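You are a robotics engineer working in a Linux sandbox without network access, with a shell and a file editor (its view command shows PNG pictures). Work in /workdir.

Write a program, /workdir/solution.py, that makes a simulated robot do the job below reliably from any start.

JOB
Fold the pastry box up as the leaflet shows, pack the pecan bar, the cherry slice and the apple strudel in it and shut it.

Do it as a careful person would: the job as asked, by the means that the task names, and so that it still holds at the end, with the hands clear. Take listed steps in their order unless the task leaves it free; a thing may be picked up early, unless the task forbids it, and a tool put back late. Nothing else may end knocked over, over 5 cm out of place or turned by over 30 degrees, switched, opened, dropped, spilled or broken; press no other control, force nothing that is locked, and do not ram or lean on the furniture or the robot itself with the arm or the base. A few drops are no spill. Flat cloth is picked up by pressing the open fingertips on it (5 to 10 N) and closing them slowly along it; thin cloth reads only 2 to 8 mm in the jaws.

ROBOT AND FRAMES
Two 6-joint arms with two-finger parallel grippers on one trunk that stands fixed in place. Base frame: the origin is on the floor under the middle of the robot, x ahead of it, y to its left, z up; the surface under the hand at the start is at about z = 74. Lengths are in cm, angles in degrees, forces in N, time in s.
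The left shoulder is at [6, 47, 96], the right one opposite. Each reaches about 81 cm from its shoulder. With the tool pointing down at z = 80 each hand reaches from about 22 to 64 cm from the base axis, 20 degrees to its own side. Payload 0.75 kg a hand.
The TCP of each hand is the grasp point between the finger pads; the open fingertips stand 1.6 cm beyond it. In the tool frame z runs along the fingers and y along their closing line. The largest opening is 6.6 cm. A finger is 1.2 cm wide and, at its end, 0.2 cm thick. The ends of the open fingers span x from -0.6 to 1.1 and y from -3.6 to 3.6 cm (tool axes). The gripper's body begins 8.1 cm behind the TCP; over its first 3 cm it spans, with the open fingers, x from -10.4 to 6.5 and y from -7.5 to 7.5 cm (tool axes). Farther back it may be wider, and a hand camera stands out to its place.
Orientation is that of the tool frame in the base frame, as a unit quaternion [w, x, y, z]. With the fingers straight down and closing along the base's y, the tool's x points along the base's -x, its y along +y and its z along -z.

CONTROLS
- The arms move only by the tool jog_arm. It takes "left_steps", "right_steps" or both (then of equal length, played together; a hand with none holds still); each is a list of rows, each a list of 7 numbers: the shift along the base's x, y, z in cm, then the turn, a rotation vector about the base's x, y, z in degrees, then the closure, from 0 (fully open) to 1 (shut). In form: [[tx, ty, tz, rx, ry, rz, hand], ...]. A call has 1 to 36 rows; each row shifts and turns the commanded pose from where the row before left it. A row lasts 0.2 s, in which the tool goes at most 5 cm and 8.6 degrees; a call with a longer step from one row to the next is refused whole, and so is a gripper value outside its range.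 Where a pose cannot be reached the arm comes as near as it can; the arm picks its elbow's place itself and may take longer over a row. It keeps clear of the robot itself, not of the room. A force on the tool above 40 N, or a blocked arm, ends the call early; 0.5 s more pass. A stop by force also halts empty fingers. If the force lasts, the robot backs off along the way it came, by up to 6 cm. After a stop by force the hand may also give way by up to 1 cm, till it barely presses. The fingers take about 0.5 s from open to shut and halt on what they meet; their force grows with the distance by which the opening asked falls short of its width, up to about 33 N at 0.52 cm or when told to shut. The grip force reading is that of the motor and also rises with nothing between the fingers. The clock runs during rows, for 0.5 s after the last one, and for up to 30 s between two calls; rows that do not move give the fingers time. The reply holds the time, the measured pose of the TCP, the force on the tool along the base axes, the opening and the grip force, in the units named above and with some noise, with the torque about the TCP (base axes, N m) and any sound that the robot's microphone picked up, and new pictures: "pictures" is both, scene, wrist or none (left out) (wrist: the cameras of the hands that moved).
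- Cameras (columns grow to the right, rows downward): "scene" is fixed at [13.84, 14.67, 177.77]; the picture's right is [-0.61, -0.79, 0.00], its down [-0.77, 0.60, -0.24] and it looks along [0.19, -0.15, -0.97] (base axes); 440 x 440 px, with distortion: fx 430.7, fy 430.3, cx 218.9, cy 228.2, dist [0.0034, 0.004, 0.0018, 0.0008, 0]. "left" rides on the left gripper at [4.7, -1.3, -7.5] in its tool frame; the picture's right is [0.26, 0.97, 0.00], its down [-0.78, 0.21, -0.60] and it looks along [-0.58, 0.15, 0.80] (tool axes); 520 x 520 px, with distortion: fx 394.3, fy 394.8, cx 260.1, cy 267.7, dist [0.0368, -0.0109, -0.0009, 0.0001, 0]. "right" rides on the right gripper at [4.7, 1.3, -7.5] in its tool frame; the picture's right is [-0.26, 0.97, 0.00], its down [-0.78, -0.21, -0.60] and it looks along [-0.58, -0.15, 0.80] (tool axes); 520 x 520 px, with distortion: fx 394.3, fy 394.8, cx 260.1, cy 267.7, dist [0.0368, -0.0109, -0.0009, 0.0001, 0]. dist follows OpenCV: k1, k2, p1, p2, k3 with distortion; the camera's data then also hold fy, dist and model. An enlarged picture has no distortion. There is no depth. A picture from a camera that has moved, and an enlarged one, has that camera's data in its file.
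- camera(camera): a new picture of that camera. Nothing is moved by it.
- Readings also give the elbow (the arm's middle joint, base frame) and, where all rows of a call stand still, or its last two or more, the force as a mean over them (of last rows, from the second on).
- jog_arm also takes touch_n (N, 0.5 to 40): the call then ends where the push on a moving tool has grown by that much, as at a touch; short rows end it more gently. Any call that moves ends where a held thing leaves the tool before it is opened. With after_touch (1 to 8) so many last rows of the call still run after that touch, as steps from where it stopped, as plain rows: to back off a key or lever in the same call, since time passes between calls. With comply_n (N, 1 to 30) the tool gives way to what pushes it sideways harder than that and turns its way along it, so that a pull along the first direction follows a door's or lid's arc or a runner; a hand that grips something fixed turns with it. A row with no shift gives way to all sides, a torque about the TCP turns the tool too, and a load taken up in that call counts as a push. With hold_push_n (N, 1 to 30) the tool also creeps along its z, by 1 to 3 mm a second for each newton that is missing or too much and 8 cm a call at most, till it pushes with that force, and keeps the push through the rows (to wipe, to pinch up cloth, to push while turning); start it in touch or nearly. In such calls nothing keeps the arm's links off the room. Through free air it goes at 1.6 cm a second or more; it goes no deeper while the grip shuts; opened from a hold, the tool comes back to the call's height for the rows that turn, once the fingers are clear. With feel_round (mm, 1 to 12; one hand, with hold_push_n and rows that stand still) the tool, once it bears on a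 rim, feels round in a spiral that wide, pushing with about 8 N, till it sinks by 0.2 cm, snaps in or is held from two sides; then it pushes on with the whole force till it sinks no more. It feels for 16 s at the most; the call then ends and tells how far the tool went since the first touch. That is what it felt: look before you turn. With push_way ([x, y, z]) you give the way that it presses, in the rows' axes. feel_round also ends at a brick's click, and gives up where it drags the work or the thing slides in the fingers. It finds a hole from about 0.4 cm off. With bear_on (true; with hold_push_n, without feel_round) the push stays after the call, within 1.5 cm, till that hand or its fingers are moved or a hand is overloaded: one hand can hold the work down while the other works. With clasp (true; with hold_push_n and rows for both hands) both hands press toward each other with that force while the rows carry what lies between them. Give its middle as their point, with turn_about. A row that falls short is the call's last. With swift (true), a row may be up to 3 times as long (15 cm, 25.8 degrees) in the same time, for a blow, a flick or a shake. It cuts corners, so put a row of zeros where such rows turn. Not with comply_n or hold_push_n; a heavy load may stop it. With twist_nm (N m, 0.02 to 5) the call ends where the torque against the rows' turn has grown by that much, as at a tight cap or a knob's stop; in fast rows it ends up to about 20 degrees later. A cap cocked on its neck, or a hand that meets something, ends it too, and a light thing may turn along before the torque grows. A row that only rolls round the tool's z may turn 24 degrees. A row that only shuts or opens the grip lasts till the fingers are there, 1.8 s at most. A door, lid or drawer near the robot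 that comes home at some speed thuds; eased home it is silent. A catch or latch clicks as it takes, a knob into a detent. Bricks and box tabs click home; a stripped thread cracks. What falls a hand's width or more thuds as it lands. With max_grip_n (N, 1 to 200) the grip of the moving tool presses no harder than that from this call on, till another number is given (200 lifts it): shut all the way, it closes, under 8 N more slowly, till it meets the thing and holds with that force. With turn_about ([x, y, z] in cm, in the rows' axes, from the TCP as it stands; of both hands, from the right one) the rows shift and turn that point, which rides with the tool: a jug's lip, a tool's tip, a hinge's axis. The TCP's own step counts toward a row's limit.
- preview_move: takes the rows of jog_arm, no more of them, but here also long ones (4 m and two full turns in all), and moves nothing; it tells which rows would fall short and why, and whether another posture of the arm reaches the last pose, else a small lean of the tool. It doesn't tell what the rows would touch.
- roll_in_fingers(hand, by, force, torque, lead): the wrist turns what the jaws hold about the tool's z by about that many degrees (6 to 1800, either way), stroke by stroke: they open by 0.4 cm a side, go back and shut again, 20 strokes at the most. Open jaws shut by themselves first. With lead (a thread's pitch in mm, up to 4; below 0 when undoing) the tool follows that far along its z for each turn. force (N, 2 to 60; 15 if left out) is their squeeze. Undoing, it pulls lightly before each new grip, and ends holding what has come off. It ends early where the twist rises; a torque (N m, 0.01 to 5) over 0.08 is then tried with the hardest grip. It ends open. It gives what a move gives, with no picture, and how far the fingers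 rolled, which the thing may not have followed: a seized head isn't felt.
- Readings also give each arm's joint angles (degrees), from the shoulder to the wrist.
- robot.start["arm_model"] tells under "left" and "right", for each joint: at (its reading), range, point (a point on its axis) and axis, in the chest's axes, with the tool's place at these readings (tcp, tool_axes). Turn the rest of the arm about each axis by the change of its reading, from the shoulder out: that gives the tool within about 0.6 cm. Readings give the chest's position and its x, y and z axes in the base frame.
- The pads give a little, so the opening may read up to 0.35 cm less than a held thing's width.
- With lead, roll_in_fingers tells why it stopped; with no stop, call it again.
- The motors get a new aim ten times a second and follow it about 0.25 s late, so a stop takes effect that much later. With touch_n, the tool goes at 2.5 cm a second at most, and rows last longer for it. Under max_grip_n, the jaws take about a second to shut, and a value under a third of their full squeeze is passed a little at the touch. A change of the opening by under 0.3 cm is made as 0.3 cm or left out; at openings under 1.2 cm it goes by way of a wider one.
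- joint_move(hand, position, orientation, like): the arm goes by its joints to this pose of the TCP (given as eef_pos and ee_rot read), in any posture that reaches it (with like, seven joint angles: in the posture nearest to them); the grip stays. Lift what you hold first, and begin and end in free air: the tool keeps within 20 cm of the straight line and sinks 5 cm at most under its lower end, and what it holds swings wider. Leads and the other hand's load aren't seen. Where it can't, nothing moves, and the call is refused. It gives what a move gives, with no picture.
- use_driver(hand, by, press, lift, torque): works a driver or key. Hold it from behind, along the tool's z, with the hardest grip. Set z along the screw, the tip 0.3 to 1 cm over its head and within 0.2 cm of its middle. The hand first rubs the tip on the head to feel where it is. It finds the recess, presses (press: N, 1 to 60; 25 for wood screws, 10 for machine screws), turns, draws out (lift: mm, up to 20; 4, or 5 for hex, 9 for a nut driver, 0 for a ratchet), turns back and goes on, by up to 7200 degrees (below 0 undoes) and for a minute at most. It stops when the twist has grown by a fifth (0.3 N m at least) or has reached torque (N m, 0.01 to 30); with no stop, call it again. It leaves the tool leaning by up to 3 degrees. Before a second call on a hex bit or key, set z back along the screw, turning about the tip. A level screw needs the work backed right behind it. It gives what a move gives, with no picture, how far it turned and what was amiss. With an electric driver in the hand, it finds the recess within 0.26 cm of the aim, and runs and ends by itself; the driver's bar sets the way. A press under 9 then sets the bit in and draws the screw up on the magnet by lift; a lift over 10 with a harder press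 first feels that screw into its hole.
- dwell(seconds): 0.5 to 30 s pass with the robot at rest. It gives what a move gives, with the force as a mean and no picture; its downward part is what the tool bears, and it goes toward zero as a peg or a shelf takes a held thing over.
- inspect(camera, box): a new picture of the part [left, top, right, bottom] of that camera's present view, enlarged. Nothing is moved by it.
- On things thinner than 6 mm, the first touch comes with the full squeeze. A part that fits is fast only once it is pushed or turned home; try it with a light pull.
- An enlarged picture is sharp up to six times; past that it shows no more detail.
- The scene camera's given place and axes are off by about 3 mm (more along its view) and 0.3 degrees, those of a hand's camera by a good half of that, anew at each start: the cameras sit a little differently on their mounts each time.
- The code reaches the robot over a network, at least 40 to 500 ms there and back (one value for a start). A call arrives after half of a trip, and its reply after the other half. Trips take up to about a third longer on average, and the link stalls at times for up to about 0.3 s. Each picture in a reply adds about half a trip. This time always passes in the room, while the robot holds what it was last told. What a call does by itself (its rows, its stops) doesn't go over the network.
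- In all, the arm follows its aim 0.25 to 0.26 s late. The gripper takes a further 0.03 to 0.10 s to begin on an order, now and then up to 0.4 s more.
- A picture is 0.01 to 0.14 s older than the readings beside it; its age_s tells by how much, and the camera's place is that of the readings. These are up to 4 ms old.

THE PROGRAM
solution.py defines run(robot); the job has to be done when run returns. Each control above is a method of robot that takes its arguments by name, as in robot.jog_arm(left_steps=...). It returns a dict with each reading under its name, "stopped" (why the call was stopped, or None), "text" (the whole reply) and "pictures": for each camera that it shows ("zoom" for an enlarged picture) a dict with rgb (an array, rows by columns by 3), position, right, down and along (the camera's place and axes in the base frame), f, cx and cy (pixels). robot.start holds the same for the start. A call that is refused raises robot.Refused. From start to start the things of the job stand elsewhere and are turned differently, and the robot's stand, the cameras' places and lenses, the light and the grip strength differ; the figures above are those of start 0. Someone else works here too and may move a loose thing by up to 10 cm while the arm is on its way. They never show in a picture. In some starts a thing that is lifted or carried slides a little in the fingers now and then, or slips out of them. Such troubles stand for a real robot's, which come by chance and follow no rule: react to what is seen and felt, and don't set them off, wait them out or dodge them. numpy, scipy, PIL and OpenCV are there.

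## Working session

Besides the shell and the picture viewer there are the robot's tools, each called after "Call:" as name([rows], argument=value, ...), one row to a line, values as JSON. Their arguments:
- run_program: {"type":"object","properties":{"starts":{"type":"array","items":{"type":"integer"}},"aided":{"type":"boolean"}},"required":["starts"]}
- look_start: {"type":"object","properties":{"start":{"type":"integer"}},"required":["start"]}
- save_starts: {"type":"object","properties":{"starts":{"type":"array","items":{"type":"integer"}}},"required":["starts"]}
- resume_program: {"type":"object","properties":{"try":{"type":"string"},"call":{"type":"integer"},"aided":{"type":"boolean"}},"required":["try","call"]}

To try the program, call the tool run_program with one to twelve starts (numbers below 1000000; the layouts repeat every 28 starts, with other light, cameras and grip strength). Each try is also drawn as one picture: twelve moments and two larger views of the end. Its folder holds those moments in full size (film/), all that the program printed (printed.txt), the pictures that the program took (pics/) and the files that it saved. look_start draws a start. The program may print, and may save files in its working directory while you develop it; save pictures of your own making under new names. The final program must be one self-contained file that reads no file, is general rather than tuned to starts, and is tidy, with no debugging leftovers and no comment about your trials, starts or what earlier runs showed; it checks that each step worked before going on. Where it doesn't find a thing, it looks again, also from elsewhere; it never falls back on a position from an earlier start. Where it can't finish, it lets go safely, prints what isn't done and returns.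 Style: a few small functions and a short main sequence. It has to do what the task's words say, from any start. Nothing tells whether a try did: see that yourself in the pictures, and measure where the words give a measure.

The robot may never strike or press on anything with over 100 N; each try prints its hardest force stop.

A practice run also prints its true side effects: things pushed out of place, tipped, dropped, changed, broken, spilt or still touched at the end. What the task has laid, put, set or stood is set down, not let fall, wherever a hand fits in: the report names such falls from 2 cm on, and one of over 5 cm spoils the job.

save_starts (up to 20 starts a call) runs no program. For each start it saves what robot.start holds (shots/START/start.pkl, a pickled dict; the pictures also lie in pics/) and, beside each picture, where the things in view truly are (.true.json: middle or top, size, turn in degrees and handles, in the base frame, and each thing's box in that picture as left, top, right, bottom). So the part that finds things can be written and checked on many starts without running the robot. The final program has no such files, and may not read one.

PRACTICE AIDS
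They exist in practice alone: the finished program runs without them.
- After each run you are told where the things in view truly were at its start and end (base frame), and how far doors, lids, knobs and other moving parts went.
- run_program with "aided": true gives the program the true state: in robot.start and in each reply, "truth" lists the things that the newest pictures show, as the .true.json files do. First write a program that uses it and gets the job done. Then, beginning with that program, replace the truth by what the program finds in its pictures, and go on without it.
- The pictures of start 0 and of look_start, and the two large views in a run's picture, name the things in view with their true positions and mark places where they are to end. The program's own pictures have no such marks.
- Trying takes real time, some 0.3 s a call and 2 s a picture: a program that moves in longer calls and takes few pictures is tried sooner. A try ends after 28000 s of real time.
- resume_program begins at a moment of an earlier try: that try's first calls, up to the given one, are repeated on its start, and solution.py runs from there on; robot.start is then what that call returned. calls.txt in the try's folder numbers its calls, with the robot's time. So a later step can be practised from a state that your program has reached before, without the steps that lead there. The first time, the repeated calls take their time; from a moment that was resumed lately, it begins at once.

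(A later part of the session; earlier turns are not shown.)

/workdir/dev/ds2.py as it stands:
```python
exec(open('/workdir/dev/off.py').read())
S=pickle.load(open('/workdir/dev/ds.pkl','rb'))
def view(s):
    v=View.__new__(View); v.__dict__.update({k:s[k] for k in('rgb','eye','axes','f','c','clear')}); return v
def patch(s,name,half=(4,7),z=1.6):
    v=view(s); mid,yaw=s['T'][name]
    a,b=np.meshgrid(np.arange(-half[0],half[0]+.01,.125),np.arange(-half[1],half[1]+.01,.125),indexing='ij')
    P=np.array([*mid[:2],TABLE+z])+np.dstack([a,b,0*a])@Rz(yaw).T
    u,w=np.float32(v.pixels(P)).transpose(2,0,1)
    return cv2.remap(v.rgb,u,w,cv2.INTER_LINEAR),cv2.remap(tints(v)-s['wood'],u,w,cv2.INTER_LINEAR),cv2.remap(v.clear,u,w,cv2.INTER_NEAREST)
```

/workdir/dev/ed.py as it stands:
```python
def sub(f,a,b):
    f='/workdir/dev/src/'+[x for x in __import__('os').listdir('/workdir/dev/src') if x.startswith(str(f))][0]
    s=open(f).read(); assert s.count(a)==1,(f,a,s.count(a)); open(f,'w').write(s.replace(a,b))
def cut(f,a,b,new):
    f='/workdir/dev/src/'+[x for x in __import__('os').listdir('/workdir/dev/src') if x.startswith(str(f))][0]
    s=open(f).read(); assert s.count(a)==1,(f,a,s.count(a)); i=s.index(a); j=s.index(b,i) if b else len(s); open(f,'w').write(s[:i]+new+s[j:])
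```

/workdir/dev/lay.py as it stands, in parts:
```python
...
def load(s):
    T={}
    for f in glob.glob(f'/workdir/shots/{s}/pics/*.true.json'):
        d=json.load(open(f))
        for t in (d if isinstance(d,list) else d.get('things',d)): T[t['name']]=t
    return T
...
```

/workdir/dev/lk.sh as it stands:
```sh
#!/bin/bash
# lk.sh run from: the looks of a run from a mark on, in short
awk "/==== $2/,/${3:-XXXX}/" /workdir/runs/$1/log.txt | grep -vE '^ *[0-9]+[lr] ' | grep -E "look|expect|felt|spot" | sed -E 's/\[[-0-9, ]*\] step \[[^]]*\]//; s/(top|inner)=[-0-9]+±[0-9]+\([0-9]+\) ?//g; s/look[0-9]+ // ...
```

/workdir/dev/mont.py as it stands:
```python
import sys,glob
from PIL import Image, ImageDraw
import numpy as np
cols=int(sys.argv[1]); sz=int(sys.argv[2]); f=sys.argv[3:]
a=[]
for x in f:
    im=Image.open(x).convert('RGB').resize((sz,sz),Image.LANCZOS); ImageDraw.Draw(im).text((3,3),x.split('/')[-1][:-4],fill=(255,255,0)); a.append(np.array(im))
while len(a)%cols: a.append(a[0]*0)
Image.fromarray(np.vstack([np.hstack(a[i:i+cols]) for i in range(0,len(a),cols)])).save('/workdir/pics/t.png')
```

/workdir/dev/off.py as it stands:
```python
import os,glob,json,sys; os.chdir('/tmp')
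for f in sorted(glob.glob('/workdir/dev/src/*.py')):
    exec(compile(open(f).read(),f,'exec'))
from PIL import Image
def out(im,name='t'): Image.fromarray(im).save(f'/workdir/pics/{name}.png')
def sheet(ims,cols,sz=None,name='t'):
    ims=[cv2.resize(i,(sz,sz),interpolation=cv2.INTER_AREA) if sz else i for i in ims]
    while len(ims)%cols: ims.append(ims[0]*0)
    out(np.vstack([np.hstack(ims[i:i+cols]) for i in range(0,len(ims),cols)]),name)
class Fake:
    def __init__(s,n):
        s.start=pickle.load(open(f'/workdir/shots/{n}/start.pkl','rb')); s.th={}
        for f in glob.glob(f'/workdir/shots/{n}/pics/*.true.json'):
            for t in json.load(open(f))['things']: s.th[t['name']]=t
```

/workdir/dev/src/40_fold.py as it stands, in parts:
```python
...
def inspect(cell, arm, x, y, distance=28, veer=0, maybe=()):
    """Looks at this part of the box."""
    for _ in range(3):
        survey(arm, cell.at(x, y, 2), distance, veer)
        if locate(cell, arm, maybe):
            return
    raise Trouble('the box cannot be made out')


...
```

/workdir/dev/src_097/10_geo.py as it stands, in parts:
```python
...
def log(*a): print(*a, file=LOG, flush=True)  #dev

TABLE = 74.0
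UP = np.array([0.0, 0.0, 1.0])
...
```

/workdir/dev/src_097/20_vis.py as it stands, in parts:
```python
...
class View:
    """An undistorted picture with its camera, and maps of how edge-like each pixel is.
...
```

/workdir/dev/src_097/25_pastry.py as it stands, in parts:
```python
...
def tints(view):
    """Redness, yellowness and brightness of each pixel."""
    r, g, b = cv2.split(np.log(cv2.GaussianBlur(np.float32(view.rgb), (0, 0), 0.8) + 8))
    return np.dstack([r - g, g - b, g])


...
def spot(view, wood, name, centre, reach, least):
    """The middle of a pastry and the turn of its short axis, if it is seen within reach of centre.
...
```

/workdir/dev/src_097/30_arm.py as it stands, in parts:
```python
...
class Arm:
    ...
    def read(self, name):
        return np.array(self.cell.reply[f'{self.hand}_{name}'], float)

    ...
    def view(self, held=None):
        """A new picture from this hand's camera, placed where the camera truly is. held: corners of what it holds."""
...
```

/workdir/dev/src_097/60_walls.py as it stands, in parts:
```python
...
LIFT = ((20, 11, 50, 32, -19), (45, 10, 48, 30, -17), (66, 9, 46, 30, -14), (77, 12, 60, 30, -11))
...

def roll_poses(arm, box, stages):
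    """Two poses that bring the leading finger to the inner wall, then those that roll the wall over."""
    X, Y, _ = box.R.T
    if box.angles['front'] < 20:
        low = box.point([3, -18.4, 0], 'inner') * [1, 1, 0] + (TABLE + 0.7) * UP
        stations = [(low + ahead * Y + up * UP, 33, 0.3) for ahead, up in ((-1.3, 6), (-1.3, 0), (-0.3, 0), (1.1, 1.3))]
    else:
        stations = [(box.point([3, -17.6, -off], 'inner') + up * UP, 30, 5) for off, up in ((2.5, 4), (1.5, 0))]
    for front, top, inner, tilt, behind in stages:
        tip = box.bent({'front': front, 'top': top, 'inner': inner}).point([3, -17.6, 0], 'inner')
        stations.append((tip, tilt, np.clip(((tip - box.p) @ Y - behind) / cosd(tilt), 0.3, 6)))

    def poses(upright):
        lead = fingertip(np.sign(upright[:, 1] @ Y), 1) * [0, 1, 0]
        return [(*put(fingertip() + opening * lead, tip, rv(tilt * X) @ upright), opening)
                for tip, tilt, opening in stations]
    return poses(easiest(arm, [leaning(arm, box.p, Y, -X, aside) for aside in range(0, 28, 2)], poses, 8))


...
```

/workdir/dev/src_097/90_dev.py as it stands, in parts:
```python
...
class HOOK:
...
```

```bash
cd /workdir; for d in runs/09[2-7]_*; do [ -f $d/log.txt ] || continue; a=$(grep '==== fold_all_ears' $d/log.txt | grep -oE 'inner=[0-9.]+'); n=$(awk '/==== fold_all_ears/,/==== lifted/' $d/log.txt | grep -cE ' look[0-9]+ '); [ -n "$a" ] && echo -n "${d#runs/}:$a:$n  "; done; echo; ls runs/097_start51/fit_08[3-7]*.jpg; cd dev; R=../runs/097_start51; python3 mont.py 4 380 $(ls $R/fit_08[3-6]*.jpg | head -8)
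```

```text
092_start1:inner=14.3:1  092_start10:inner=26.6:1  092_start12:inner=28.6:2  092_start19:inner=31.8:2  092_start2:inner=18.0:1  092_start3:inner=12.8:1  092_start4:inner=21.1:1  092_start7:inner=13.6:1  095_start1:inner=18.8:1  095_start19:inner=17.2:1  095_start34:inner=13.2:1  095_start36:inner=14.5:2  095_start37:inner=28.3:1  095_start4:inner=25.5:2  095_start41:inner=21.4:1  095_start48:inner=17.1:1  095_start7:inner=13.1:1  096_start28:inner=18.1:1  096_start33:inner=18.2:1  096_start39:inner=27.6:1  096_start42:inner=29.5:1  096_start43:inner=15.8:1  096_start44:inner=14.3:1  096_start45:inner=15.0:1  096_start46:inner=26.1:1  096_start49:inner=12.4:2  096_start50:inner=21.0:1  096_start51:inner=27.1:1  096_start52:inner=14.7:1  097_start29:inner=13.8:9  097_start32:inner=18.5:1  097_start35:inner=15.2:1  097_start40:inner=12.2:1  097_start45:inner=26.5:1  097_start47:inner=16.8:1  097_start49:inner=16.0:1  097_start50:inner=16.2:1  097_start51:inner=28.0:1  097_start53:inner=29.9:1  097_start54:inner=28.8:1  097_start55:inner=14.5:2  
runs/097_start51/fit_0842.jpg
runs/097_start51/fit_0844.jpg
runs/097_start51/fit_0846.jpg
runs/097_start51/fit_0848.jpg
runs/097_start51/fit_0850.jpg
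runs/097_start51/fit_0852.jpg
runs/097_start51/fit_0854.jpg
runs/097_start51/fit_0856.jpg
runs/097_start51/fit_0858.jpg
runs/097_start51/fit_0860.jpg
runs/097_start51/fit_0862.jpg
runs/097_start51/fit_0864.jpg
runs/097_start51/fit_0866.jpg
runs/097_start51/fit_0868.jpg
runs/097_start51/fit_0870.jpg
runs/097_start51/fit_0872.jpg
runs/097_start51/fit_0874.jpg
runs/097_start51/fit_0876.jpg
```

View /workdir/pics/t.png

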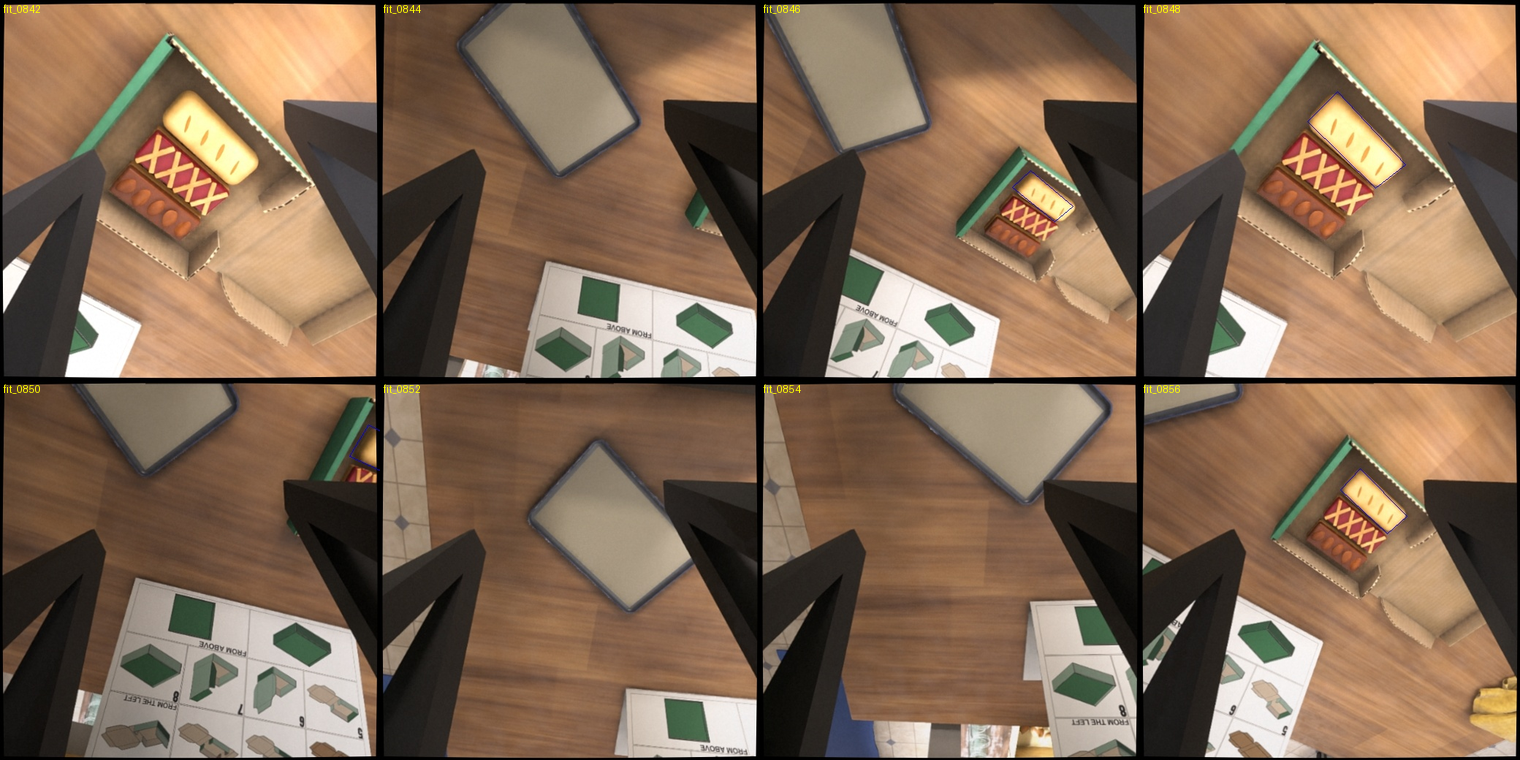

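```bash
cd /workdir/dev; cat ds.py e13.py e14.py; ls ../runs/097_start51/pics | head -5; ls ../runs/097_start51/pics | wc -l; python3 - <<'P'
import cv2,numpy as np,pickle
s=pickle.loads(pickle.load(open('/workdir/runs/097_start51/snaps.pkl','rb'))[848]); print(s['wood'])
im=cv2.imread('/workdir/runs/097_start51/fit_0848.jpg')[...,::-1]
for u,v in [(1345-1140,125),(1360-1140,145),(1335-1140,110),(1385-1140,165),(1370-1140,170)]:
    px=im[int(v*520/380),int(u*520/380)].astype(float); l=np.log(px+8); print(px,(np.array([l[0]-l[1],l[1]-l[2],l[1]])-s['wood']).round(2))
P
```

```text
exec(open('/workdir/dev/off.py').read())
import re
S=[]
class R0: pass
for d in sorted(glob.glob('/workdir/runs/09*')+glob.glob('/workdir/runs/1*')):
    if not os.path.exists(d+'/snaps.pkl') or not os.path.exists(d+'/replies.pkl'): continue
    L=open(d+'/log.txt').read().split('\n')
    if not any('spot' in l for l in L): continue
    snaps=pickle.load(open(d+'/snaps.pkl','rb')); reps=pickle.load(open(d+'/replies.pkl','rb'))
    calls=open(d+'/calls.txt').read().split('\n')
    wood=[pickle.loads(snaps[k]).get('wood') for k in sorted(snaps)][-1]
    cams=[int(l.split()[0]) for l in calls if l.strip().endswith('camera') or ' camera' in l or ' inspect' in l]
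    pics=sorted([f for f in glob.glob(d+'/pics/*.png') if not os.path.basename(f).startswith('000')],key=lambda f:int(os.path.basename(f).split('_')[0]))
    if len(cams)!=len(pics): print('skip',d,len(cams),len(pics)); continue
    P=dict(zip(cams,pics))
    last=0; n0=len(S)
    for l in L:
        m=re.match(r' *(\d+)[lr ]',l)
        if m: last=int(m[1])
        m=re.match(r' +spot (\w+ \w+) ([-\d.]+)',l)
        if not m: continue
        k=next((k for k in range(last+1,last+4) if os.path.exists(f'{d}/fit_{k:04d}.jpg')),None)
        if k is None or k not in snaps: continue
        last=k
        if k not in P or 'right' not in P[k]: continue
        fs=[P[k]]
        pic=json.load(open(fs[0][:-4]+'.json')); pic={a:(np.array(b) if isinstance(b,list) else b) for a,b in pic.items()}
        pic['rgb']=np.array(Image.open(fs[0]).convert('RGB'))
        r=R0(); r.start={**reps[k],'text':''}; r.Refused=Exception
        c=Cell(r); restore(c,pickle.loads(snaps[k])); c.call=lambda *a,**kw:{'pictures':{'right':pic}}
        v=c.right.view()
        T={n:(np.array(c.truth[n]['centre']),c.truth[n]['yaw']) for n in PASTRIES if n in c.truth}
        S.append(dict(run=d.split('/')[-1],call=k,name=m[1],score=float(m[2]),rgb=v.rgb,eye=v.eye,axes=v.axes,f=v.f,c=v.c,clear=v.clear,wood=wood,T=T,
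                      fresh=[t['name'] for t in reps[k].get('truth') or [] if t['name'] in PASTRIES],box=(c.box.p,c.box.R)))
    print(d.split('/')[-1],len(S)-n0,end='; ')
pickle.dump(S,open('/workdir/dev/ds.pkl','wb')); print(len(S))
src=open('/workdir/dev/e8.py').read(); exec(src[:src.index("def score")])
hp=lambda a,s=2:a-cv2.GaussianBlur(a,(0,0),s)
V={'old':(lambda r,y,l:ramp(hp(y-r),.02,.08)*ramp(l,-.3,-.1)*ramp(r+y,-.05,.05),(.1,.22)),
   'prod':(lambda r,y,l:ramp(hp(y-r),.02,.08)*ramp(hp(l),.03,.1)*ramp(r+y,-.05,.05)*ramp(-hp(r),0,.03),(.06,.17)),
   'simple':(lambda r,y,l:ramp(hp(l),.03,.1)*ramp(r+y,-.05,.05)*ramp(-hp(r),0,.04)*ramp(hp(y),-.02,.02),(.06,.17))}
ST={y:ST[y] for y in ST}
part=int(sys.argv[1]); R=[]
for i,s in list(enumerate(S))[part::2]:
    if s['run'][:3]=='092' and i%3: continue
    d=s['axes'][:,2]; centre=s['eye']+d*(TABLE+1.6-s['eye'][2])/d[2]; dist=np.linalg.norm(centre-s['eye'])
    points,red,yellow,light,clear=maps(s,centre,min(20,dist/2+1))
    baked=ramp(red-.6*yellow,.05,.12); hue=yellow-red
    sc={}
    K={y:np.float32(b/b.sum()-.6*r/r.sum()) for y,(b,r,c) in ST.items()}
    hid={y:.4*cv2.filter2D(1-clear,-1,b/b.sum()) for y,(b,r,c) in ST.items()}
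    base={'pecan bar':{y:cv2.filter2D(np.float32(baked*clear),-1,K[y])+hid[y] for y in ST},
          'apple strudel':{y:cv2.filter2D(np.float32(clear*ramp(hue,.08,.18)*ramp(yellow,0,.08)*ramp(red,-.3,-.2)),-1,K[y])+hid[y] for y in ST}}
    for k,(f,lim) in V.items():
        L=np.float32(f(red,yellow,light)*clear); Lc={y:ramp(cv2.filter2D(L,-1,c/c.sum()),*lim) for y,(b,r,c) in ST.items()}
        for name in PASTRIES:
            if name not in s['T']: continue
            if name=='cherry slice': M=np.array([cv2.filter2D(np.float32(np.maximum(baked*clear,L)),-1,K[y])+hid[y]-.5*(1-Lc[y]) for y in ST])
            else: M=np.array([base[name][y]-.5*Lc[y] for y in ST])
            b,by=M.max(0),M.argmax(0)*4
            mid,yaw=s['T'][name]; rel=(points-[*mid[:2],TABLE+1.6])@Rz(yaw)
            near=(np.abs(rel[...,0])<1.2)&(np.abs(rel[...,1])<1.8); far=(np.abs(rel[...,0])>3)|(np.abs(rel[...,1])>8)
            body=(np.abs(rel[...,0])<1.9)&(np.abs(rel[...,1])<5)
            vis=clear[body].sum()/(15.2*40) if name in s['fresh'] else 0
            t=np.where(near,b,-9); j=np.unravel_index(t.argmax(),t.shape); fl=np.where(far,b,-9); jf=np.unravel_index(fl.argmax(),t.shape)
            R.append(dict(i=i,k=k,name=name,vis=vis,asked=s['name']==name,inbox=mid[1]>-8,down=d[2],t=float(t[j]),f=float(fl[jf]),err=(*rel[j][:2],(by[j]-yaw+90)%180-90),at=points[jf]))
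pickle.dump(R,open(f'/workdir/dev/e13_{part}.pkl','wb'))
import pickle,numpy as np
np.set_printoptions(precision=2,suppress=True)
R=sum((pickle.load(open(f'/workdir/dev/e13_{p}.pkl','rb')) for p in (0,1)),[])
for name in ('pecan bar','cherry slice','apple strudel'):
    for k in dict.fromkeys(r['k'] for r in R):
        A=[r for r in R if r['k']==k and r['name']==name]; g=[r for r in A if r['vis']>.85]
        print(name[:5],k.ljust(6),'tray',np.percentile([r['t'] for r in g if not r['inbox']],[0,5,50]),'box',np.percentile([r['t'] for r in g if r['inbox'] and r['asked']],[0,5,50]),'false',np.percentile([r['f'] for r in A],[90,99,100]),'err',np.array([r['err'] for r in g]).std(0))
000_left.json
000_left.png
000_right.json
000_right.png
000_scene.json
232
[0.28529024 0.2532196  4.653639  ]
[255. 255. 181.] [-0.29  0.08  0.92]
[252. 245. 167.] [-0.26  0.12  0.88]
[253. 236. 156.] [-0.22  0.14  0.84]
[255. 252. 188.] [-0.27  0.03  0.91]
[255. 251. 177.] [-0.27  0.08  0.9 ]
```

```bash
cd /workdir/dev; python3 ds.py | tail -c 300; cat e8.py | head -30; cat > e18.py <<'P'
exec(open('/workdir/dev/off.py').read())
S=pickle.load(open('/workdir/dev/ds.pkl','rb'))
HOOK.pastry=lambda *a:''
SC=[]
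def log(*a): SC.append(a[2])
t0=tints
def t1(view):
    r, g, b = cv2.split(np.log(cv2.GaussianBlur(np.float32(view.rgb), (0, 0), 0.8) + 8))
    return np.dstack([np.where(r > np.log(255), np.maximum(r - g, 0.4 * (g - b)), r - g), g - b, g])
part=int(sys.argv[1])
for i,s in list(enumerate(S))[part::2]:
    if s['name'] not in s['T']: continue
    clip=(s['rgb'][...,0]>250).mean()
    if clip<0.004: continue
    v=View.__new__(View); v.__dict__.update({k:s[k] for k in('rgb','eye','axes','f','c','clear')})
    d=s['axes'][:,2]; centre=s['eye']+d*(TABLE+1.6-s['eye'][2])/d[2]; dist=np.linalg.norm(centre-s['eye'])
    out=[]
    for t in (t0,t1):
        tints=t; m,y=spot(v,s['wood'],s['name'],centre,min(20,dist/2+1),-9); e=np.linalg.norm((m-s['T'][s['name']][0])[:2]); out.append((SC[-1],round(e,1)))
    if abs(out[0][0]-out[1][0])>0.02 or (out[1][1]<2 and out[1][0]<0.68) or (out[1][1]>2 and out[1][0]>0.45): print(s['run'],s['call'],s['name'],round(clip,3),out)
P
(python3 e18.py 0 > /tmp/a0 & python3 e18.py 1 > /tmp/a1; wait); cat /tmp/a0 /tmp/a1 | sort
```

```text
t44 16; 096_start45 26; 096_start46 13; 096_start49 13; 096_start50 15; 096_start51 32; 096_start52 14; 097_start29 17; 097_start32 13; 097_start35 78; 097_start40 15; 097_start45 13; 097_start47 14; 097_start49 13; 097_start50 13; 097_start51 42; 097_start53 13; 097_start54 13; 097_start55 17; 741
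exec(open('/workdir/dev/ds2.py').read())
import sys
def maps(s,centre,reach):
    v=view(s); ticks=np.arange(-reach-7,reach+7,GRID)
    points=centre+np.dstack([*np.meshgrid(ticks,ticks,indexing='ij'),np.zeros((len(ticks),)*2)])
    u,w=np.float32(v.pixels(points)).transpose(2,0,1)
    red,yellow,light=cv2.split(cv2.remap(tints(v)-s['wood'],u,w,cv2.INTER_LINEAR))
    clear=np.float32(cv2.remap(v.clear,u,w,cv2.INTER_NEAREST))
    return points,red,yellow,light,clear
ST={y:(stencil(y,0),stencil(y,.8)-stencil(y,0),stencil(y,-.6)) for y in range(0,180,4)}
def score(like,lattice,clear,name):
    best=np.full(like.shape,-9,np.float32); by=np.zeros(like.shape)
    for y,(body,ring,core) in ST.items():
        sc=cv2.filter2D(like,-1,body/body.sum()-0.6*ring/ring.sum())+0.4*cv2.filter2D(1-clear,-1,body/body.sum())
        l=ramp(cv2.filter2D(lattice,-1,core/core.sum()),.1,.22); sc-=.5*(1-l if name=='cherry slice' else l)
        by[sc>best]=y; best=np.maximum(best,sc)
    return best,by
V={'old':lambda r,y,l:ramp(r,.05,.13),
   'hue':lambda r,y,l:np.maximum(ramp(r,.05,.13),ramp(r-y,.07,.14)*ramp(r,-.1,-.03)),
   'hue2':lambda r,y,l:ramp(r-y,.05,.13)*ramp(r,-.1,-.03),
   'mix':lambda r,y,l:ramp(r-.6*y,.05,.12),
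   'mix2':lambda r,y,l:ramp(r-.4*y,.04,.10)}
R=[]
for i,s in enumerate(S):
    if 'pecan bar' not in s['T']: continue
    if s['run'][:3] in('074','075','081') : continue
    d=s['axes'][:,2]; centre=s['eye']+d*(TABLE+1.6-s['eye'][2])/d[2]; dist=np.linalg.norm(centre-s['eye'])
    points,red,yellow,light,clear=maps(s,centre,min(22,dist/2+3))
    hue=yellow-red
    lattice=ramp(hue-cv2.GaussianBlur(hue,(0,0),2),.02,.08)*ramp(light,-.3,-.1)*ramp(red+yellow,-.05,.05)*clear
092_start12 814 cherry slice 0.037 [(0.64, np.float64(0.2)), (0.64, np.float64(0.2))]
092_start19 13 cherry slice 0.021 [(0.2, np.float64(0.3)), (0.2, np.float64(0.3))]
095_start19 13 cherry slice 0.021 [(0.01, np.float64(0.3)), (0.01, np.float64(0.3))]
097_start35 1074 apple strudel 0.016 [(0.67, np.float64(1.8)), (0.67, np.float64(1.8))]
097_start35 1154 apple strudel 0.009 [(0.77, np.float64(2.3)), (0.77, np.float64(2.3))]
097_start35 1319 apple strudel 0.031 [(0.71, np.float64(3.7)), (0.71, np.float64(3.7))]
097_start35 1338 apple strudel 0.03 [(0.73, np.float64(3.2)), (0.73, np.float64(3.2))]
097_start35 1528 apple strudel 0.012 [(0.84, np.float64(2.3)), (0.84, np.float64(2.3))]
097_start40 14 cherry slice 0.025 [(0.39, np.float64(0.7)), (0.39, np.float64(0.7))]
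097_start40 792 pecan bar 0.069 [(0.66, np.float64(0.3)), (0.66, np.float64(0.3))]
097_start40 818 cherry slice 0.045 [(0.64, np.float64(0.5)), (0.64, np.float64(0.5))]
097_start40 842 apple strudel 0.007 [(0.58, np.float64(0.4)), (0.58, np.float64(0.4))]
097_start40 844 apple strudel 0.016 [(0.63, np.float64(0.7)), (0.63, np.float64(0.7))]
097_start50 841 cherry slice 0.006 [(0.67, np.float64(0.3)), (0.67, np.float64(0.3))]
097_start51 816 cherry slice 0.087 [(0.82, np.float64(0.7)), (0.85, np.float64(0.7))]
097_start51 842 apple strudel 0.119 [(0.4, np.float64(27.0)), (0.64, np.float64(0.7))]
097_start51 846 apple strudel 0.026 [(0.7, np.float64(0.2)), (0.78, np.float64(0.2))]
097_start51 848 apple strudel 0.083 [(0.45, np.float64(0.6)), (0.72, np.float64(0.6))]
097_start51 856 apple strudel 0.01 [(0.79, np.float64(0.7)), (0.81, np.float64(0.7))]
097_start51 858 apple strudel 0.109 [(0.4, np.float64(27.1)), (0.67, np.float64(0.6))]
097_start51 860 apple strudel 0.133 [(0.45, np.float64(8.6)), (0.55, np.float64(0.7))]
097_start51 864 apple strudel 0.008 [(0.76, np.float64(0.1)), (0.8, np.float64(0.1))]
097_start51 866 apple strudel 0.105 [(0.4, np.float64(27.4)), (0.69, np.float64(0.6))]
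097_start51 874 apple strudel 0.017 [(0.76, np.float64(0.8)), (0.82, np.float64(0.8))]
097_start51 876 apple strudel 0.138 [(0.5, np.float64(8.4)), (0.55, np.float64(0.6))]
097_start51 914 apple strudel 0.016 [(0.7, np.float64(0.1)), (0.78, np.float64(0.1))]
```

```bash
cd /workdir/dev; grep -n "box_in_place\|hold_front\|drawn_in" src/*.py | cut -c1-120; cat > /tmp/p3.py <<'P'
import sys; sys.path.insert(0,'/workdir/dev')
from ed import *
sub(25,'''    """Redness, yellowness and brightness of each pixel."""''','''    """Redness, yellowness and brightness of each pixel; where the red is washed out, the redness is guessed."""''')
sub(25,'''    return np.dstack([r - g, g - b, g])''','''    return np.dstack([np.where(r > np.log(255), np.maximum(r - g, 0.4 * (g - b)), r - g), g - b, g])''')
sub(60,'''def roll_poses(arm, box, stages):''','''def roll_poses(arm, box, stages, height=0.6):''')
sub(60,'''(TABLE + 0.7) * UP''','''(TABLE + height) * UP''')
sub(60,'''    for _ in range(3):
        above, low, touching, lifting, *rising = roll_poses(arm, cell.box, LIFT)''','''    for height in (0.6, 0.35, 0.15):
        above, low, touching, lifting, *rising = roll_poses(arm, cell.box, LIFT, height)''')
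P
python3 /tmp/p3.py; R=../runs/097_start40; python3 mont.py 4 380 $R/fit_0792.jpg $R/fit_0818.jpg $R/fit_0842.jpg $R/fit_0844.jpg; grep -E "spot" $R/log.txt | cut -c1-90
```

```text
src/40_fold.py:12:def drawn_in(arm, p, R):
src/40_fold.py:22:        arm.move(*drawn_in(arm, np.array([*p0[:2], height]), R0))
src/40_fold.py:23:    arm.swing(*drawn_in(arm, np.array([*p[:2], max(p[2], height)]), R))
src/40_fold.py:136:    arm.move(*drawn_in(arm, p + height * UP, R), step=1.5)
src/70_pack.py:54:def box_in_place(cell, held):
src/70_pack.py:77:    if not (arm.swing(*pose(lowered, high)) and holds_pastry(arm) and box_in_place(cell, corners)):
src/75_lid.py:45:def hold_front(cell):
src/75_lid.py:90:    hold_front(cell)
src/78_main.py:113:            arm.move(*drawn_in(arm, p - 5 * R[:, 2], R), step=1)
   spot cherry slice 0.42 [ 37.5  -16.75] 132 err [ 0.  -0.6] -2 z75.5 tilt0
   spot cherry slice 0.79 [ 37.25 -16.75] 134 err [-0.2 -0.6] 0 z75.5 tilt0
   spot cherry slice 0.84 [ 37.25 -16.5 ] 134 err [-0.2 -0.4] 0 z75.5 tilt0
   spot pecan bar 0.92 [ 42.5  -21.75] 134 err [-0.2 -0.4] 0 z75.6 tilt0
   spot pecan bar 0.92 [ 42.5 -21.5] 134 err [-0.2 -0.1] 0 z75.6 tilt0
   spot pecan bar 0.66 [ 42.5 -21.5] 134 err [-0.2 -0.1] 0 z75.6 tilt0
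   spot pecan bar 0.91 [45.44  7.  ] 172 err [-0.1 -0. ] 0 z75.5 tilt0
   spot cherry slice 0.84 [ 37.25 -16.25] 134 err [-0.2 -0.1] 0 z75.5 tilt0
   spot cherry slice 0.65 [ 37.  -16.5] 132 err [-0.5 -0.4] -2 z75.5 tilt0
   spot cherry slice 0.83 [42.01  7.96] 170 err [-0.1 -0. ] -2 z75.4 tilt0
   spot apple strudel 0.58 [ 32.25 -11.  ] 130 err [-0.1 -0.2] -2 z75.8 tilt0
   spot apple strudel 0.63 [ 31.75 -10.75] 138 err [-0.6  0.1] 6 z75.8 tilt0
   spot apple strudel 0.9 [ 32.25 -10.75] 132 err [-0.1  0.1] 0 z75.8 tilt0
   spot apple strudel 0.85 [ 32.75 -10.5 ] 132 err [0.4 0.3] 0 z75.8 tilt0
   spot apple strudel 0.69 [37.37  8.16] 168 err [-0.   0.3] -3 z75.7 tilt0
```

View /workdir/pics/t.png

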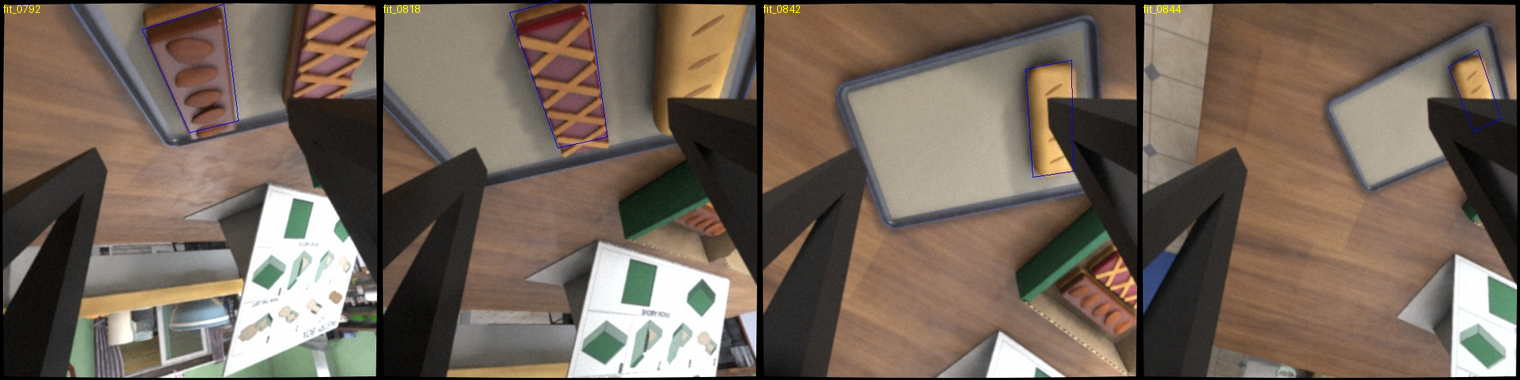

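```bash
cd /workdir/dev; ./lk.sh 097_start35 fold_front 'crease_lid' | cut -c1-330; (python3 dry.py $(seq 0 13) > /tmp/d0 2>&1 & python3 dry.py $(seq 14 27) > /tmp/d1 2>&1; wait); cat /tmp/d0 /tmp/d1 | cut -c1-230
```

```text
494 q=0.65 200 err [0.2 0.2 0.9] 506 q=0.63 193 err [0.3 0.2 0.7] 508 q=0.81 69 err [0.3 0.2 0.7] 
exp flap 20 533 q=0.75 151 err [0.4 0.2 0.8] flap=19±5(14) 535 q=0.81 67 err [0.5 0.2 0.8] flap=15±3(14) 
exp flap 36 559 q=0.68 160 err [0.4 0.2 0.7] flap=45±2(41) 561 q=0.71 91 err [0.4 0.2 0.8] flap=44±1(41) 
exp flap 98 586 q=0.70 165 err [0.3 0.3 0.8] flap=96±1(93) 588 q=0.67 65 err [0.4 0.3 0.9] flap=96±1(93) 
exp left wing 20 614 q=0.68 195 err [0.2 0.3 0.5] flap=96±1(93) LW=15±5(15) 616 q=0.68 66 err [0.3 0.3 0.6] flap=96±0(93) LW=14±3(15) 
exp left wing 35 639 q=0.66 202 err [0.3 0.3 0.3] flap=96±0(93) LW=36±2(36) 641 q=0.67 93 err [0.4 0.3 0.3] flap=96±0(93) LW=36±2(36) 
exp left wing 87 664 q=0.70 194 err [0.3 0.3 0.8] flap=96±0(93) 666 q=0.64 87 err [0.4 0.3 0.9] flap=96±0(93) 
exp left wing 89 689 q=0.64 173 err [0.3 0.3 0.8] flap=96±0(93) 691 q=0.60 183 err [0.4 0.3 0.9] flap=95±0(93) 
exp right wing 14 714 q=0.72 184 err [0.4 0.2 0.7] flap=95±0(93) RW=15±6(16) 716 q=0.60 182 err [0.4 0.2 0.7] flap=95±0(93) RW=15±4(16) 
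exp right wing 35 740 q=0.65 198 err [0.4 0.2 0.9] flap=95±0(93) RW=32±8(37) 742 q=0.57 172 err [0.4 0.2 0.9] flap=95±0(93) RW=30±6(37) 
exp right wing 30 755 q=0.70 201 err [0.5 0.3 0.9] flap=95±0(93) RW=29±9(37) 757 q=0.57 172 err [0.5 0.3 0.8] flap=95±0(93) RW=26±6(37) 
exp right wing 26 773 q=0.70 197 err [0.4 0.2 0.9] flap=95±0(93) RW=27±10(37) 775 q=0.57 171 err [0.4 0.3 0.9] flap=95±0(93) RW=26±7(37) 
exp right wing 26 791 q=0.69 183 err [0.4 0.2 1. ] flap=95±0(93) RW=27±11(37) 793 q=0.57 172 err [0.4 0.3 1. ] flap=95±0(93) RW=25±7(37) 
exp right wing 25 808 q=0.69 183 err [0.3 0.3 1.2] flap=95±0(93) RW=25±10(37) 810 q=0.58 175 err [0.3 0.3 1.2] flap=95±0(93) RW=24±7(37) 
exp right wing 24 826 q=0.70 191 err [0.4 0.2 0.3] flap=95±0(93) RW=24±10(37) 828 q=0.58 176 err [0.3 0.2 0.2] flap=95±0(93) RW=22±6(37) 
exp right wing 22 844 q=0.70 194 err [0.3 0.2 0.3] flap=95±0(93) RW=22±9(38) 846 q=0.59 180 err [0.3 0.2 0.3] flap=95±0(93) RW=22±6(38) 
exp right wing 22 862 q=0.69 184 err [0.4 0.3 0.4] flap=95±0(93) RW=22±9(38) 864 q=0.59 177 err [0.4 0.3 0.4] flap=95±0(93) RW=21±6(38) 
exp right wing 21 884 q=0.70 195 err [0.3 0.2 0.5] flap=95±0(93) RW=21±9(38) 886 q=0.59 182 err [0.4 0.2 0.4] flap=95±0(93) RW=22±6(38) 
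exp right wing 22 900 q=0.69 188 err [0.4 0.3 0.7] flap=95±0(93) RW=24±10(38) 902 q=0.59 179 err [0.4 0.3 0.6] flap=95±0(93) RW=23±6(38) 
exp right wing 23 918 q=0.69 184 err [0.4 0.2 0.7] flap=95±0(93) RW=23±10(38)
0 (39,14.5,-11|5.5) (39,10.0,0|7.6) (41,4.0,0|4.3)  
1 (39,16.0,-11|3.7) (39,10.0,0|5.2) (41,4.5,-1|2.7)  
2 (39,14.5,-11|7.3) (39,10.0,0|10.6) (41,4.0,0|8.6)  
3 (39,14.5,-11|17.5) (39,10.0,0|17.7) (41,4.0,0|13.8)  
4 (39,14.5,-11|11.6) (39,10.0,0|14.5) (41,4.0,0|11.5)  
5 (39,14.5,-11|17.2) (39,10.0,0|19.4) (41,4.0,0|16.1)  
6 (39,16.5,-11|4.7) (39,10.0,0|5.2) (41,5.0,-2|2.7)  
7 (39,14.5,-11|7.1) (39,10.0,0|12.0) (41,4.0,0|8.3)  
8 (39,14.5,-11|3.0) (39,10.0,0|4.7) (41,4.0,0|2.6) lee:survey=2.6 lee:lay_pastry=3.5 
9 (39,14.5,-11|5.7) (39,10.0,0|7.4) (41,4.0,0|5.8) lee:take_pastry=5.0 
10 (39,14.5,-11|14.2) (39,10.0,0|15.2) (41,4.0,0|13.8)  
11 (39,14.5,-11|6.4) (39,10.0,0|8.3) (41,4.0,0|6.1)  
12 (39,19.5,-11|1.6) (39,12.5,0|1.7) (41,9.0,-10|2.4) lee:survey=3.9 lee:creaseright wing=3.7 lee:fold_earinner=5.0 tray:lift_front=0.5 lee:take_pastry=3.5 lee:lay_pastry=3.3 
13 (39,19.5,-11|1.8) (39,13.0,0|2.1) (41,9.0,-10|2.3) lee:creaseright wing=3.7 lee:fold_earinner=5.0 
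14 (39,14.5,-11|3.7) (39,10.0,0|5.6) (41,4.0,0|3.6)  
15 (39,14.5,-11|8.3) (39,10.0,0|9.7) (41,4.0,0|6.1)  
16 (39,14.5,-11|9.9) (39,10.0,0|11.3) (41,4.0,0|7.5)  
17 (39,14.5,-11|11.9) (39,10.0,0|15.0) (41,4.0,0|11.3)  
18 (39,14.5,-11|6.5) (39,10.0,0|8.8) (41,4.0,0|5.5)  
19 (39,20.5,-11|0.7) (39,13.5,0|1.7) (41,9.5,-11|2.3) lee:creaseright wing=2.8 lee:fold_earinner=3.4 tray:lift_front=-0.2 
20 (39,14.5,-11|11.9) (39,10.0,0|13.9) (41,4.0,0|11.9) lee:survey=1.1 lee:take_pastry=4.4 lee:lay_pastry=3.8 
21 (39,14.5,-11|3.3) (39,10.0,0|5.2) (41,4.0,0|3.0)  
22 (39,14.5,-11|5.9) (39,10.0,0|6.8) (41,4.0,0|4.8)  
23 (39,14.5,-11|10.0) (39,10.0,0|11.7) (41,4.0,0|9.9)  
24 (39,14.5,-11|8.5) (39,10.0,0|9.8) (41,4.0,0|6.1)  
25 (39,15.5,-11|3.7) (39,10.0,0|5.8) (41,4.0,0|3.0)  
26 (39,14.5,-11|11.0) (39,10.0,0|12.2) (41,4.0,0|9.8)  
27 (39,14.5,-11|23.9) (39,10.0,0|25.1) (41,4.0,0|23.6)  
```

```bash
cd /workdir; awk '/^ *740 /,/^ *795l/' runs/097_start35/log.txt | cut -c1-120; awk '/TROUBLE 918/,/==== crease_lid/' runs/097_start35/log.txt | grep -E 'look|expect' | cut -c1-170; cd dev; R=../runs/097_start35; python3 mont.py 3 450 $R/fit_0740.jpg $R/fit_0742.jpg $R/fit_0846.jpg
```

```text
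740   look55 q=0.65 198 [130, 184, 184, 184] step [ 0.   0.   0.2 -0.3  0.1 -0. ] err [0.4 0.2 0.9] top=89±1(87) inner=9
741l 3.7,23.2,12.2 e0.1,0.2,0.1 F5,-3,1 w6.60/0   
742   look56 q=0.57 172 [172, 172, 172, 172] step [-0.1 -0.   0.  -0.  -0.   0. ] err [0.4 0.2 0.9] top=89±1(87) inner=9
743l 8.7,23.1,1.1 e-0.1,0.1,-0.1 F-1,-0,4 w6.60/0   
744l 8.6,23.1,0.4 e-0.1,0.1,0.0 F1,-0,7 w6.60/0   
745l 8.7,23.1,0.3 e-0.1,0.1,0.0 F5,-1,31 w6.60/0   
746l 8.7,23.1,0.3 e-0.1,0.1,0.0 F9,-2,35 w6.58/0   
747l 7.9,23.1,0.3 e-0.5,0.1,0.0 F-4,3,19 w5.08/6  RW=46.5 
748l 7.5,23.1,0.6 e-0.4,0.1,-0.0 F-1,2,20 w4.15/5  RW=69.9 
749l 8.4,23.1,0.7 e-0.3,0.0,0.0 F-7,3,24 w6.60/0  RW=37.2 
750l 8.4,23.0,0.8 e-0.3,0.0,0.1 F-1,1,7 w6.60/0   
751l 8.8,23.0,0.8 e-0.1,-0.0,0.1 F5,-3,-2 w6.60/0   
752l 8.9,23.1,6.4 e-0.0,0.0,-0.4 F-1,-0,-7 w6.60/0   
   expect right wing 30
753l 8.8,23.1,12.1 e-0.1,0.0,-0.3 F1,-1,-5 w6.60/0   
754l -1.1,25.3,21.0 e0.1,0.2,-0.5 F1,0,-5 w6.60/0   
755   look57 q=0.70 201 [201, 201, 201, 201] step [-0.  -0.  -0.   0.2 -0.  -0. ] err [0.5 0.3 0.9] top=89±1(87) inner=9
756l 3.8,23.2,12.2 e0.1,0.2,0.1 F3,-0,3 w6.60/0   
757   look58 q=0.57 172 [172, 172, 171, 171] step [-0.1 -0.  -0.  -0.   0.   0. ] err [0.5 0.3 0.8] top=89±1(87) inner=9
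758l 8.6,23.2,0.9 e-0.2,0.2,-0.2 F-2,2,3 w6.60/0   
759l 8.8,23.1,0.9 e0.0,0.1,-0.2 F-0,0,-6 w6.60/0   
760l 8.9,23.0,1.1 e0.1,0.0,-0.1 F-0,-1,-5 w6.60/0   
761l 8.7,22.9,1.2 e-0.0,-0.1,0.1 F9,-5,-5 w6.60/0   
762l 8.8,22.9,0.6 e-0.0,-0.1,0.2 F-2,1,3 w6.60/0   
763l 8.8,22.9,0.4 e-0.0,-0.1,0.1 F1,1,24 w6.56/0   
764l 8.8,23.0,0.4 e-0.0,-0.0,0.1 F3,2,27 w6.53/0   
765l 8.0,22.9,0.3 e-0.6,-0.1,-0.0 F-1,3,18 w4.88/6  RW=48.2 
766l 7.5,23.0,0.6 e-0.4,-0.0,0.0 F8,-1,18 w4.00/1  RW=70.3 
767l 8.3,22.8,0.7 e-0.4,-0.2,0.0 F-12,5,20 w6.60/0  RW=37.2 
768l 8.6,22.8,0.8 e-0.2,-0.2,0.1 F6,-3,4 w6.60/0   
769l 8.8,22.9,0.8 e-0.1,-0.3,0.1 F6,-3,-3 w6.60/0   
770l 9.0,22.9,6.7 e0.0,-0.3,-0.1 F-0,-0,-6 w6.60/0   
   expect right wing 26
771l 8.8,23.0,12.4 e-0.2,-0.1,-0.0 F-0,0,-6 w6.60/0   
772l -1.1,25.3,21.5 e0.0,0.0,-0.0 F1,-0,-5 w6.60/0   
773   look59 q=0.70 197 [197, 197, 197, 197] step [ 0.  -0.   0.1  0.   0.  -0. ] err [0.4 0.2 0.9] top=89±1(87) inner=9
774l 3.8,22.9,12.6 e0.1,-0.1,0.5 F4,-1,2 w6.60/0   
775   look60 q=0.57 171 [171, 170, 171, 170] step [-0.1  0.  -0.1  0.   0.   0. ] err [0.4 0.3 0.9] top=89±1(87) inner=9
776l 8.9,22.8,1.4 e0.1,-0.2,0.3 F0,0,3 w6.60/0   
777l 8.8,22.8,1.2 e0.0,-0.2,0.0 F3,-2,3 w6.60/0   
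778l 8.6,23.0,1.0 e-0.2,0.0,-0.2 F-5,1,2 w6.60/0   
779l 8.8,23.0,1.1 e0.0,-0.0,-0.1 F-3,2,2 w6.60/0   
780l 8.9,23.0,0.4 e0.1,0.0,0.1 F-6,3,2 w6.60/0   
781l 9.0,23.0,0.4 e0.2,0.0,0.0 F3,-2,28 w6.60/0   
782l 9.0,23.0,0.4 e0.2,0.0,0.0 F8,-0,31 w6.58/0   
783l 8.3,23.0,0.4 e-0.2,0.0,0.0 F1,2,19 w5.25/9  RW=37.5 
784l 7.7,23.0,0.6 e-0.3,0.0,-0.0 F4,1,18 w4.10/4  RW=66.5 
785l 8.5,23.0,0.7 e-0.2,-0.0,0.0 F-13,5,23 w6.60/1  RW=37.2 
786l 8.5,23.0,0.8 e-0.2,-0.0,0.0 F3,-2,7 w6.60/1   
787l 9.1,22.9,0.8 e-0.1,-0.1,0.1 F7,-4,-2 w6.58/0   
788l 9.2,23.1,6.5 e-0.0,0.1,-0.2 F0,-0,-6 w6.56/0   
   expect right wing 26
789l 9.2,23.0,12.0 e-0.1,-0.0,-0.4 F1,-1,-5 w6.56/0   
790l -0.8,25.3,21.3 e0.0,0.2,-0.2 F0,-0,-5 w6.56/0   
791   look61 q=0.69 183 [182, 183, 183, 182] step [-0.  -0.   0.1  0.3 -0.1 -0. ] err [0.4 0.2 1. ] top=89±1(87) inner=9
792l 3.7,23.1,12.3 e0.0,0.2,0.1 F3,-2,2 w6.56/0   
793   look62 q=0.57 172 [172, 172, 171, 171] step [-0.1 -0.  -0.  -0.   0.   0. ] err [0.4 0.3 1. ] top=89±1(87) inner=9
794l 8.8,23.1,1.0 e-0.0,0.1,-0.1 F0,0,3 w6.56/0   
795l 8.8,23.1,1.0 e-0.0,0.1,-0.2 F-7,4,1 w6.56/0   
928   look76 q=0.59 226 [198, 203, 212, 215] step [ 0.   0.  -0.2 -0.  -0.  -0. ] err [0.3 0.2 0.5] top=88±1(87) inner=90±1(92) flap=117±1(93) LW=89±2(90) RW=37±8(38)
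932   look77 q=0.54 213 [164, 175, 175, 169] step [ 0.1 -0.1  0.1 -0.1  0.2  0. ] err [0.2 0.3 0.5] top=88±1(87) inner=90±1(92) flap=90±1(93) LW=89±2(90) RW=40±4(38)
935   look78 q=0.61 192 [192, 192, 192, 192] step [-0.1 -0.1  0.2  0.1 -0.1  0. ] err [0.2 0.3 0.6] top=88±1(87) inner=90±1(92) flap=90±1(93) LW=89±2(90) RW=43±4(38)
947   look79 q=0.58 244 [232, 239, 240, 244] step [ 0.   0.  -0.7 -0.  -0.3  0. ] err [0.2 0.2 0.3] top=88±1(87) inner=90±1(92) flap=91±1(93) RW=42±3(38)
949   look80 q=0.55 188 [187, 188, 188, 188] step [-0.1 -0.  -0.   0.   0.   0. ] err [0.2 0.2 0.3] top=88±1(87) inner=90±1(92) flap=91±1(93) RW=41±3(38)
   expect right wing 64
973   look81 q=0.63 196 [154, 194, 194, 195] step [ 0.2  0.   0.1 -0.  -0.1 -0. ] err [0.3 0.  0.4] top=88±1(87) inner=90±1(92) RW=68±2(68)
```

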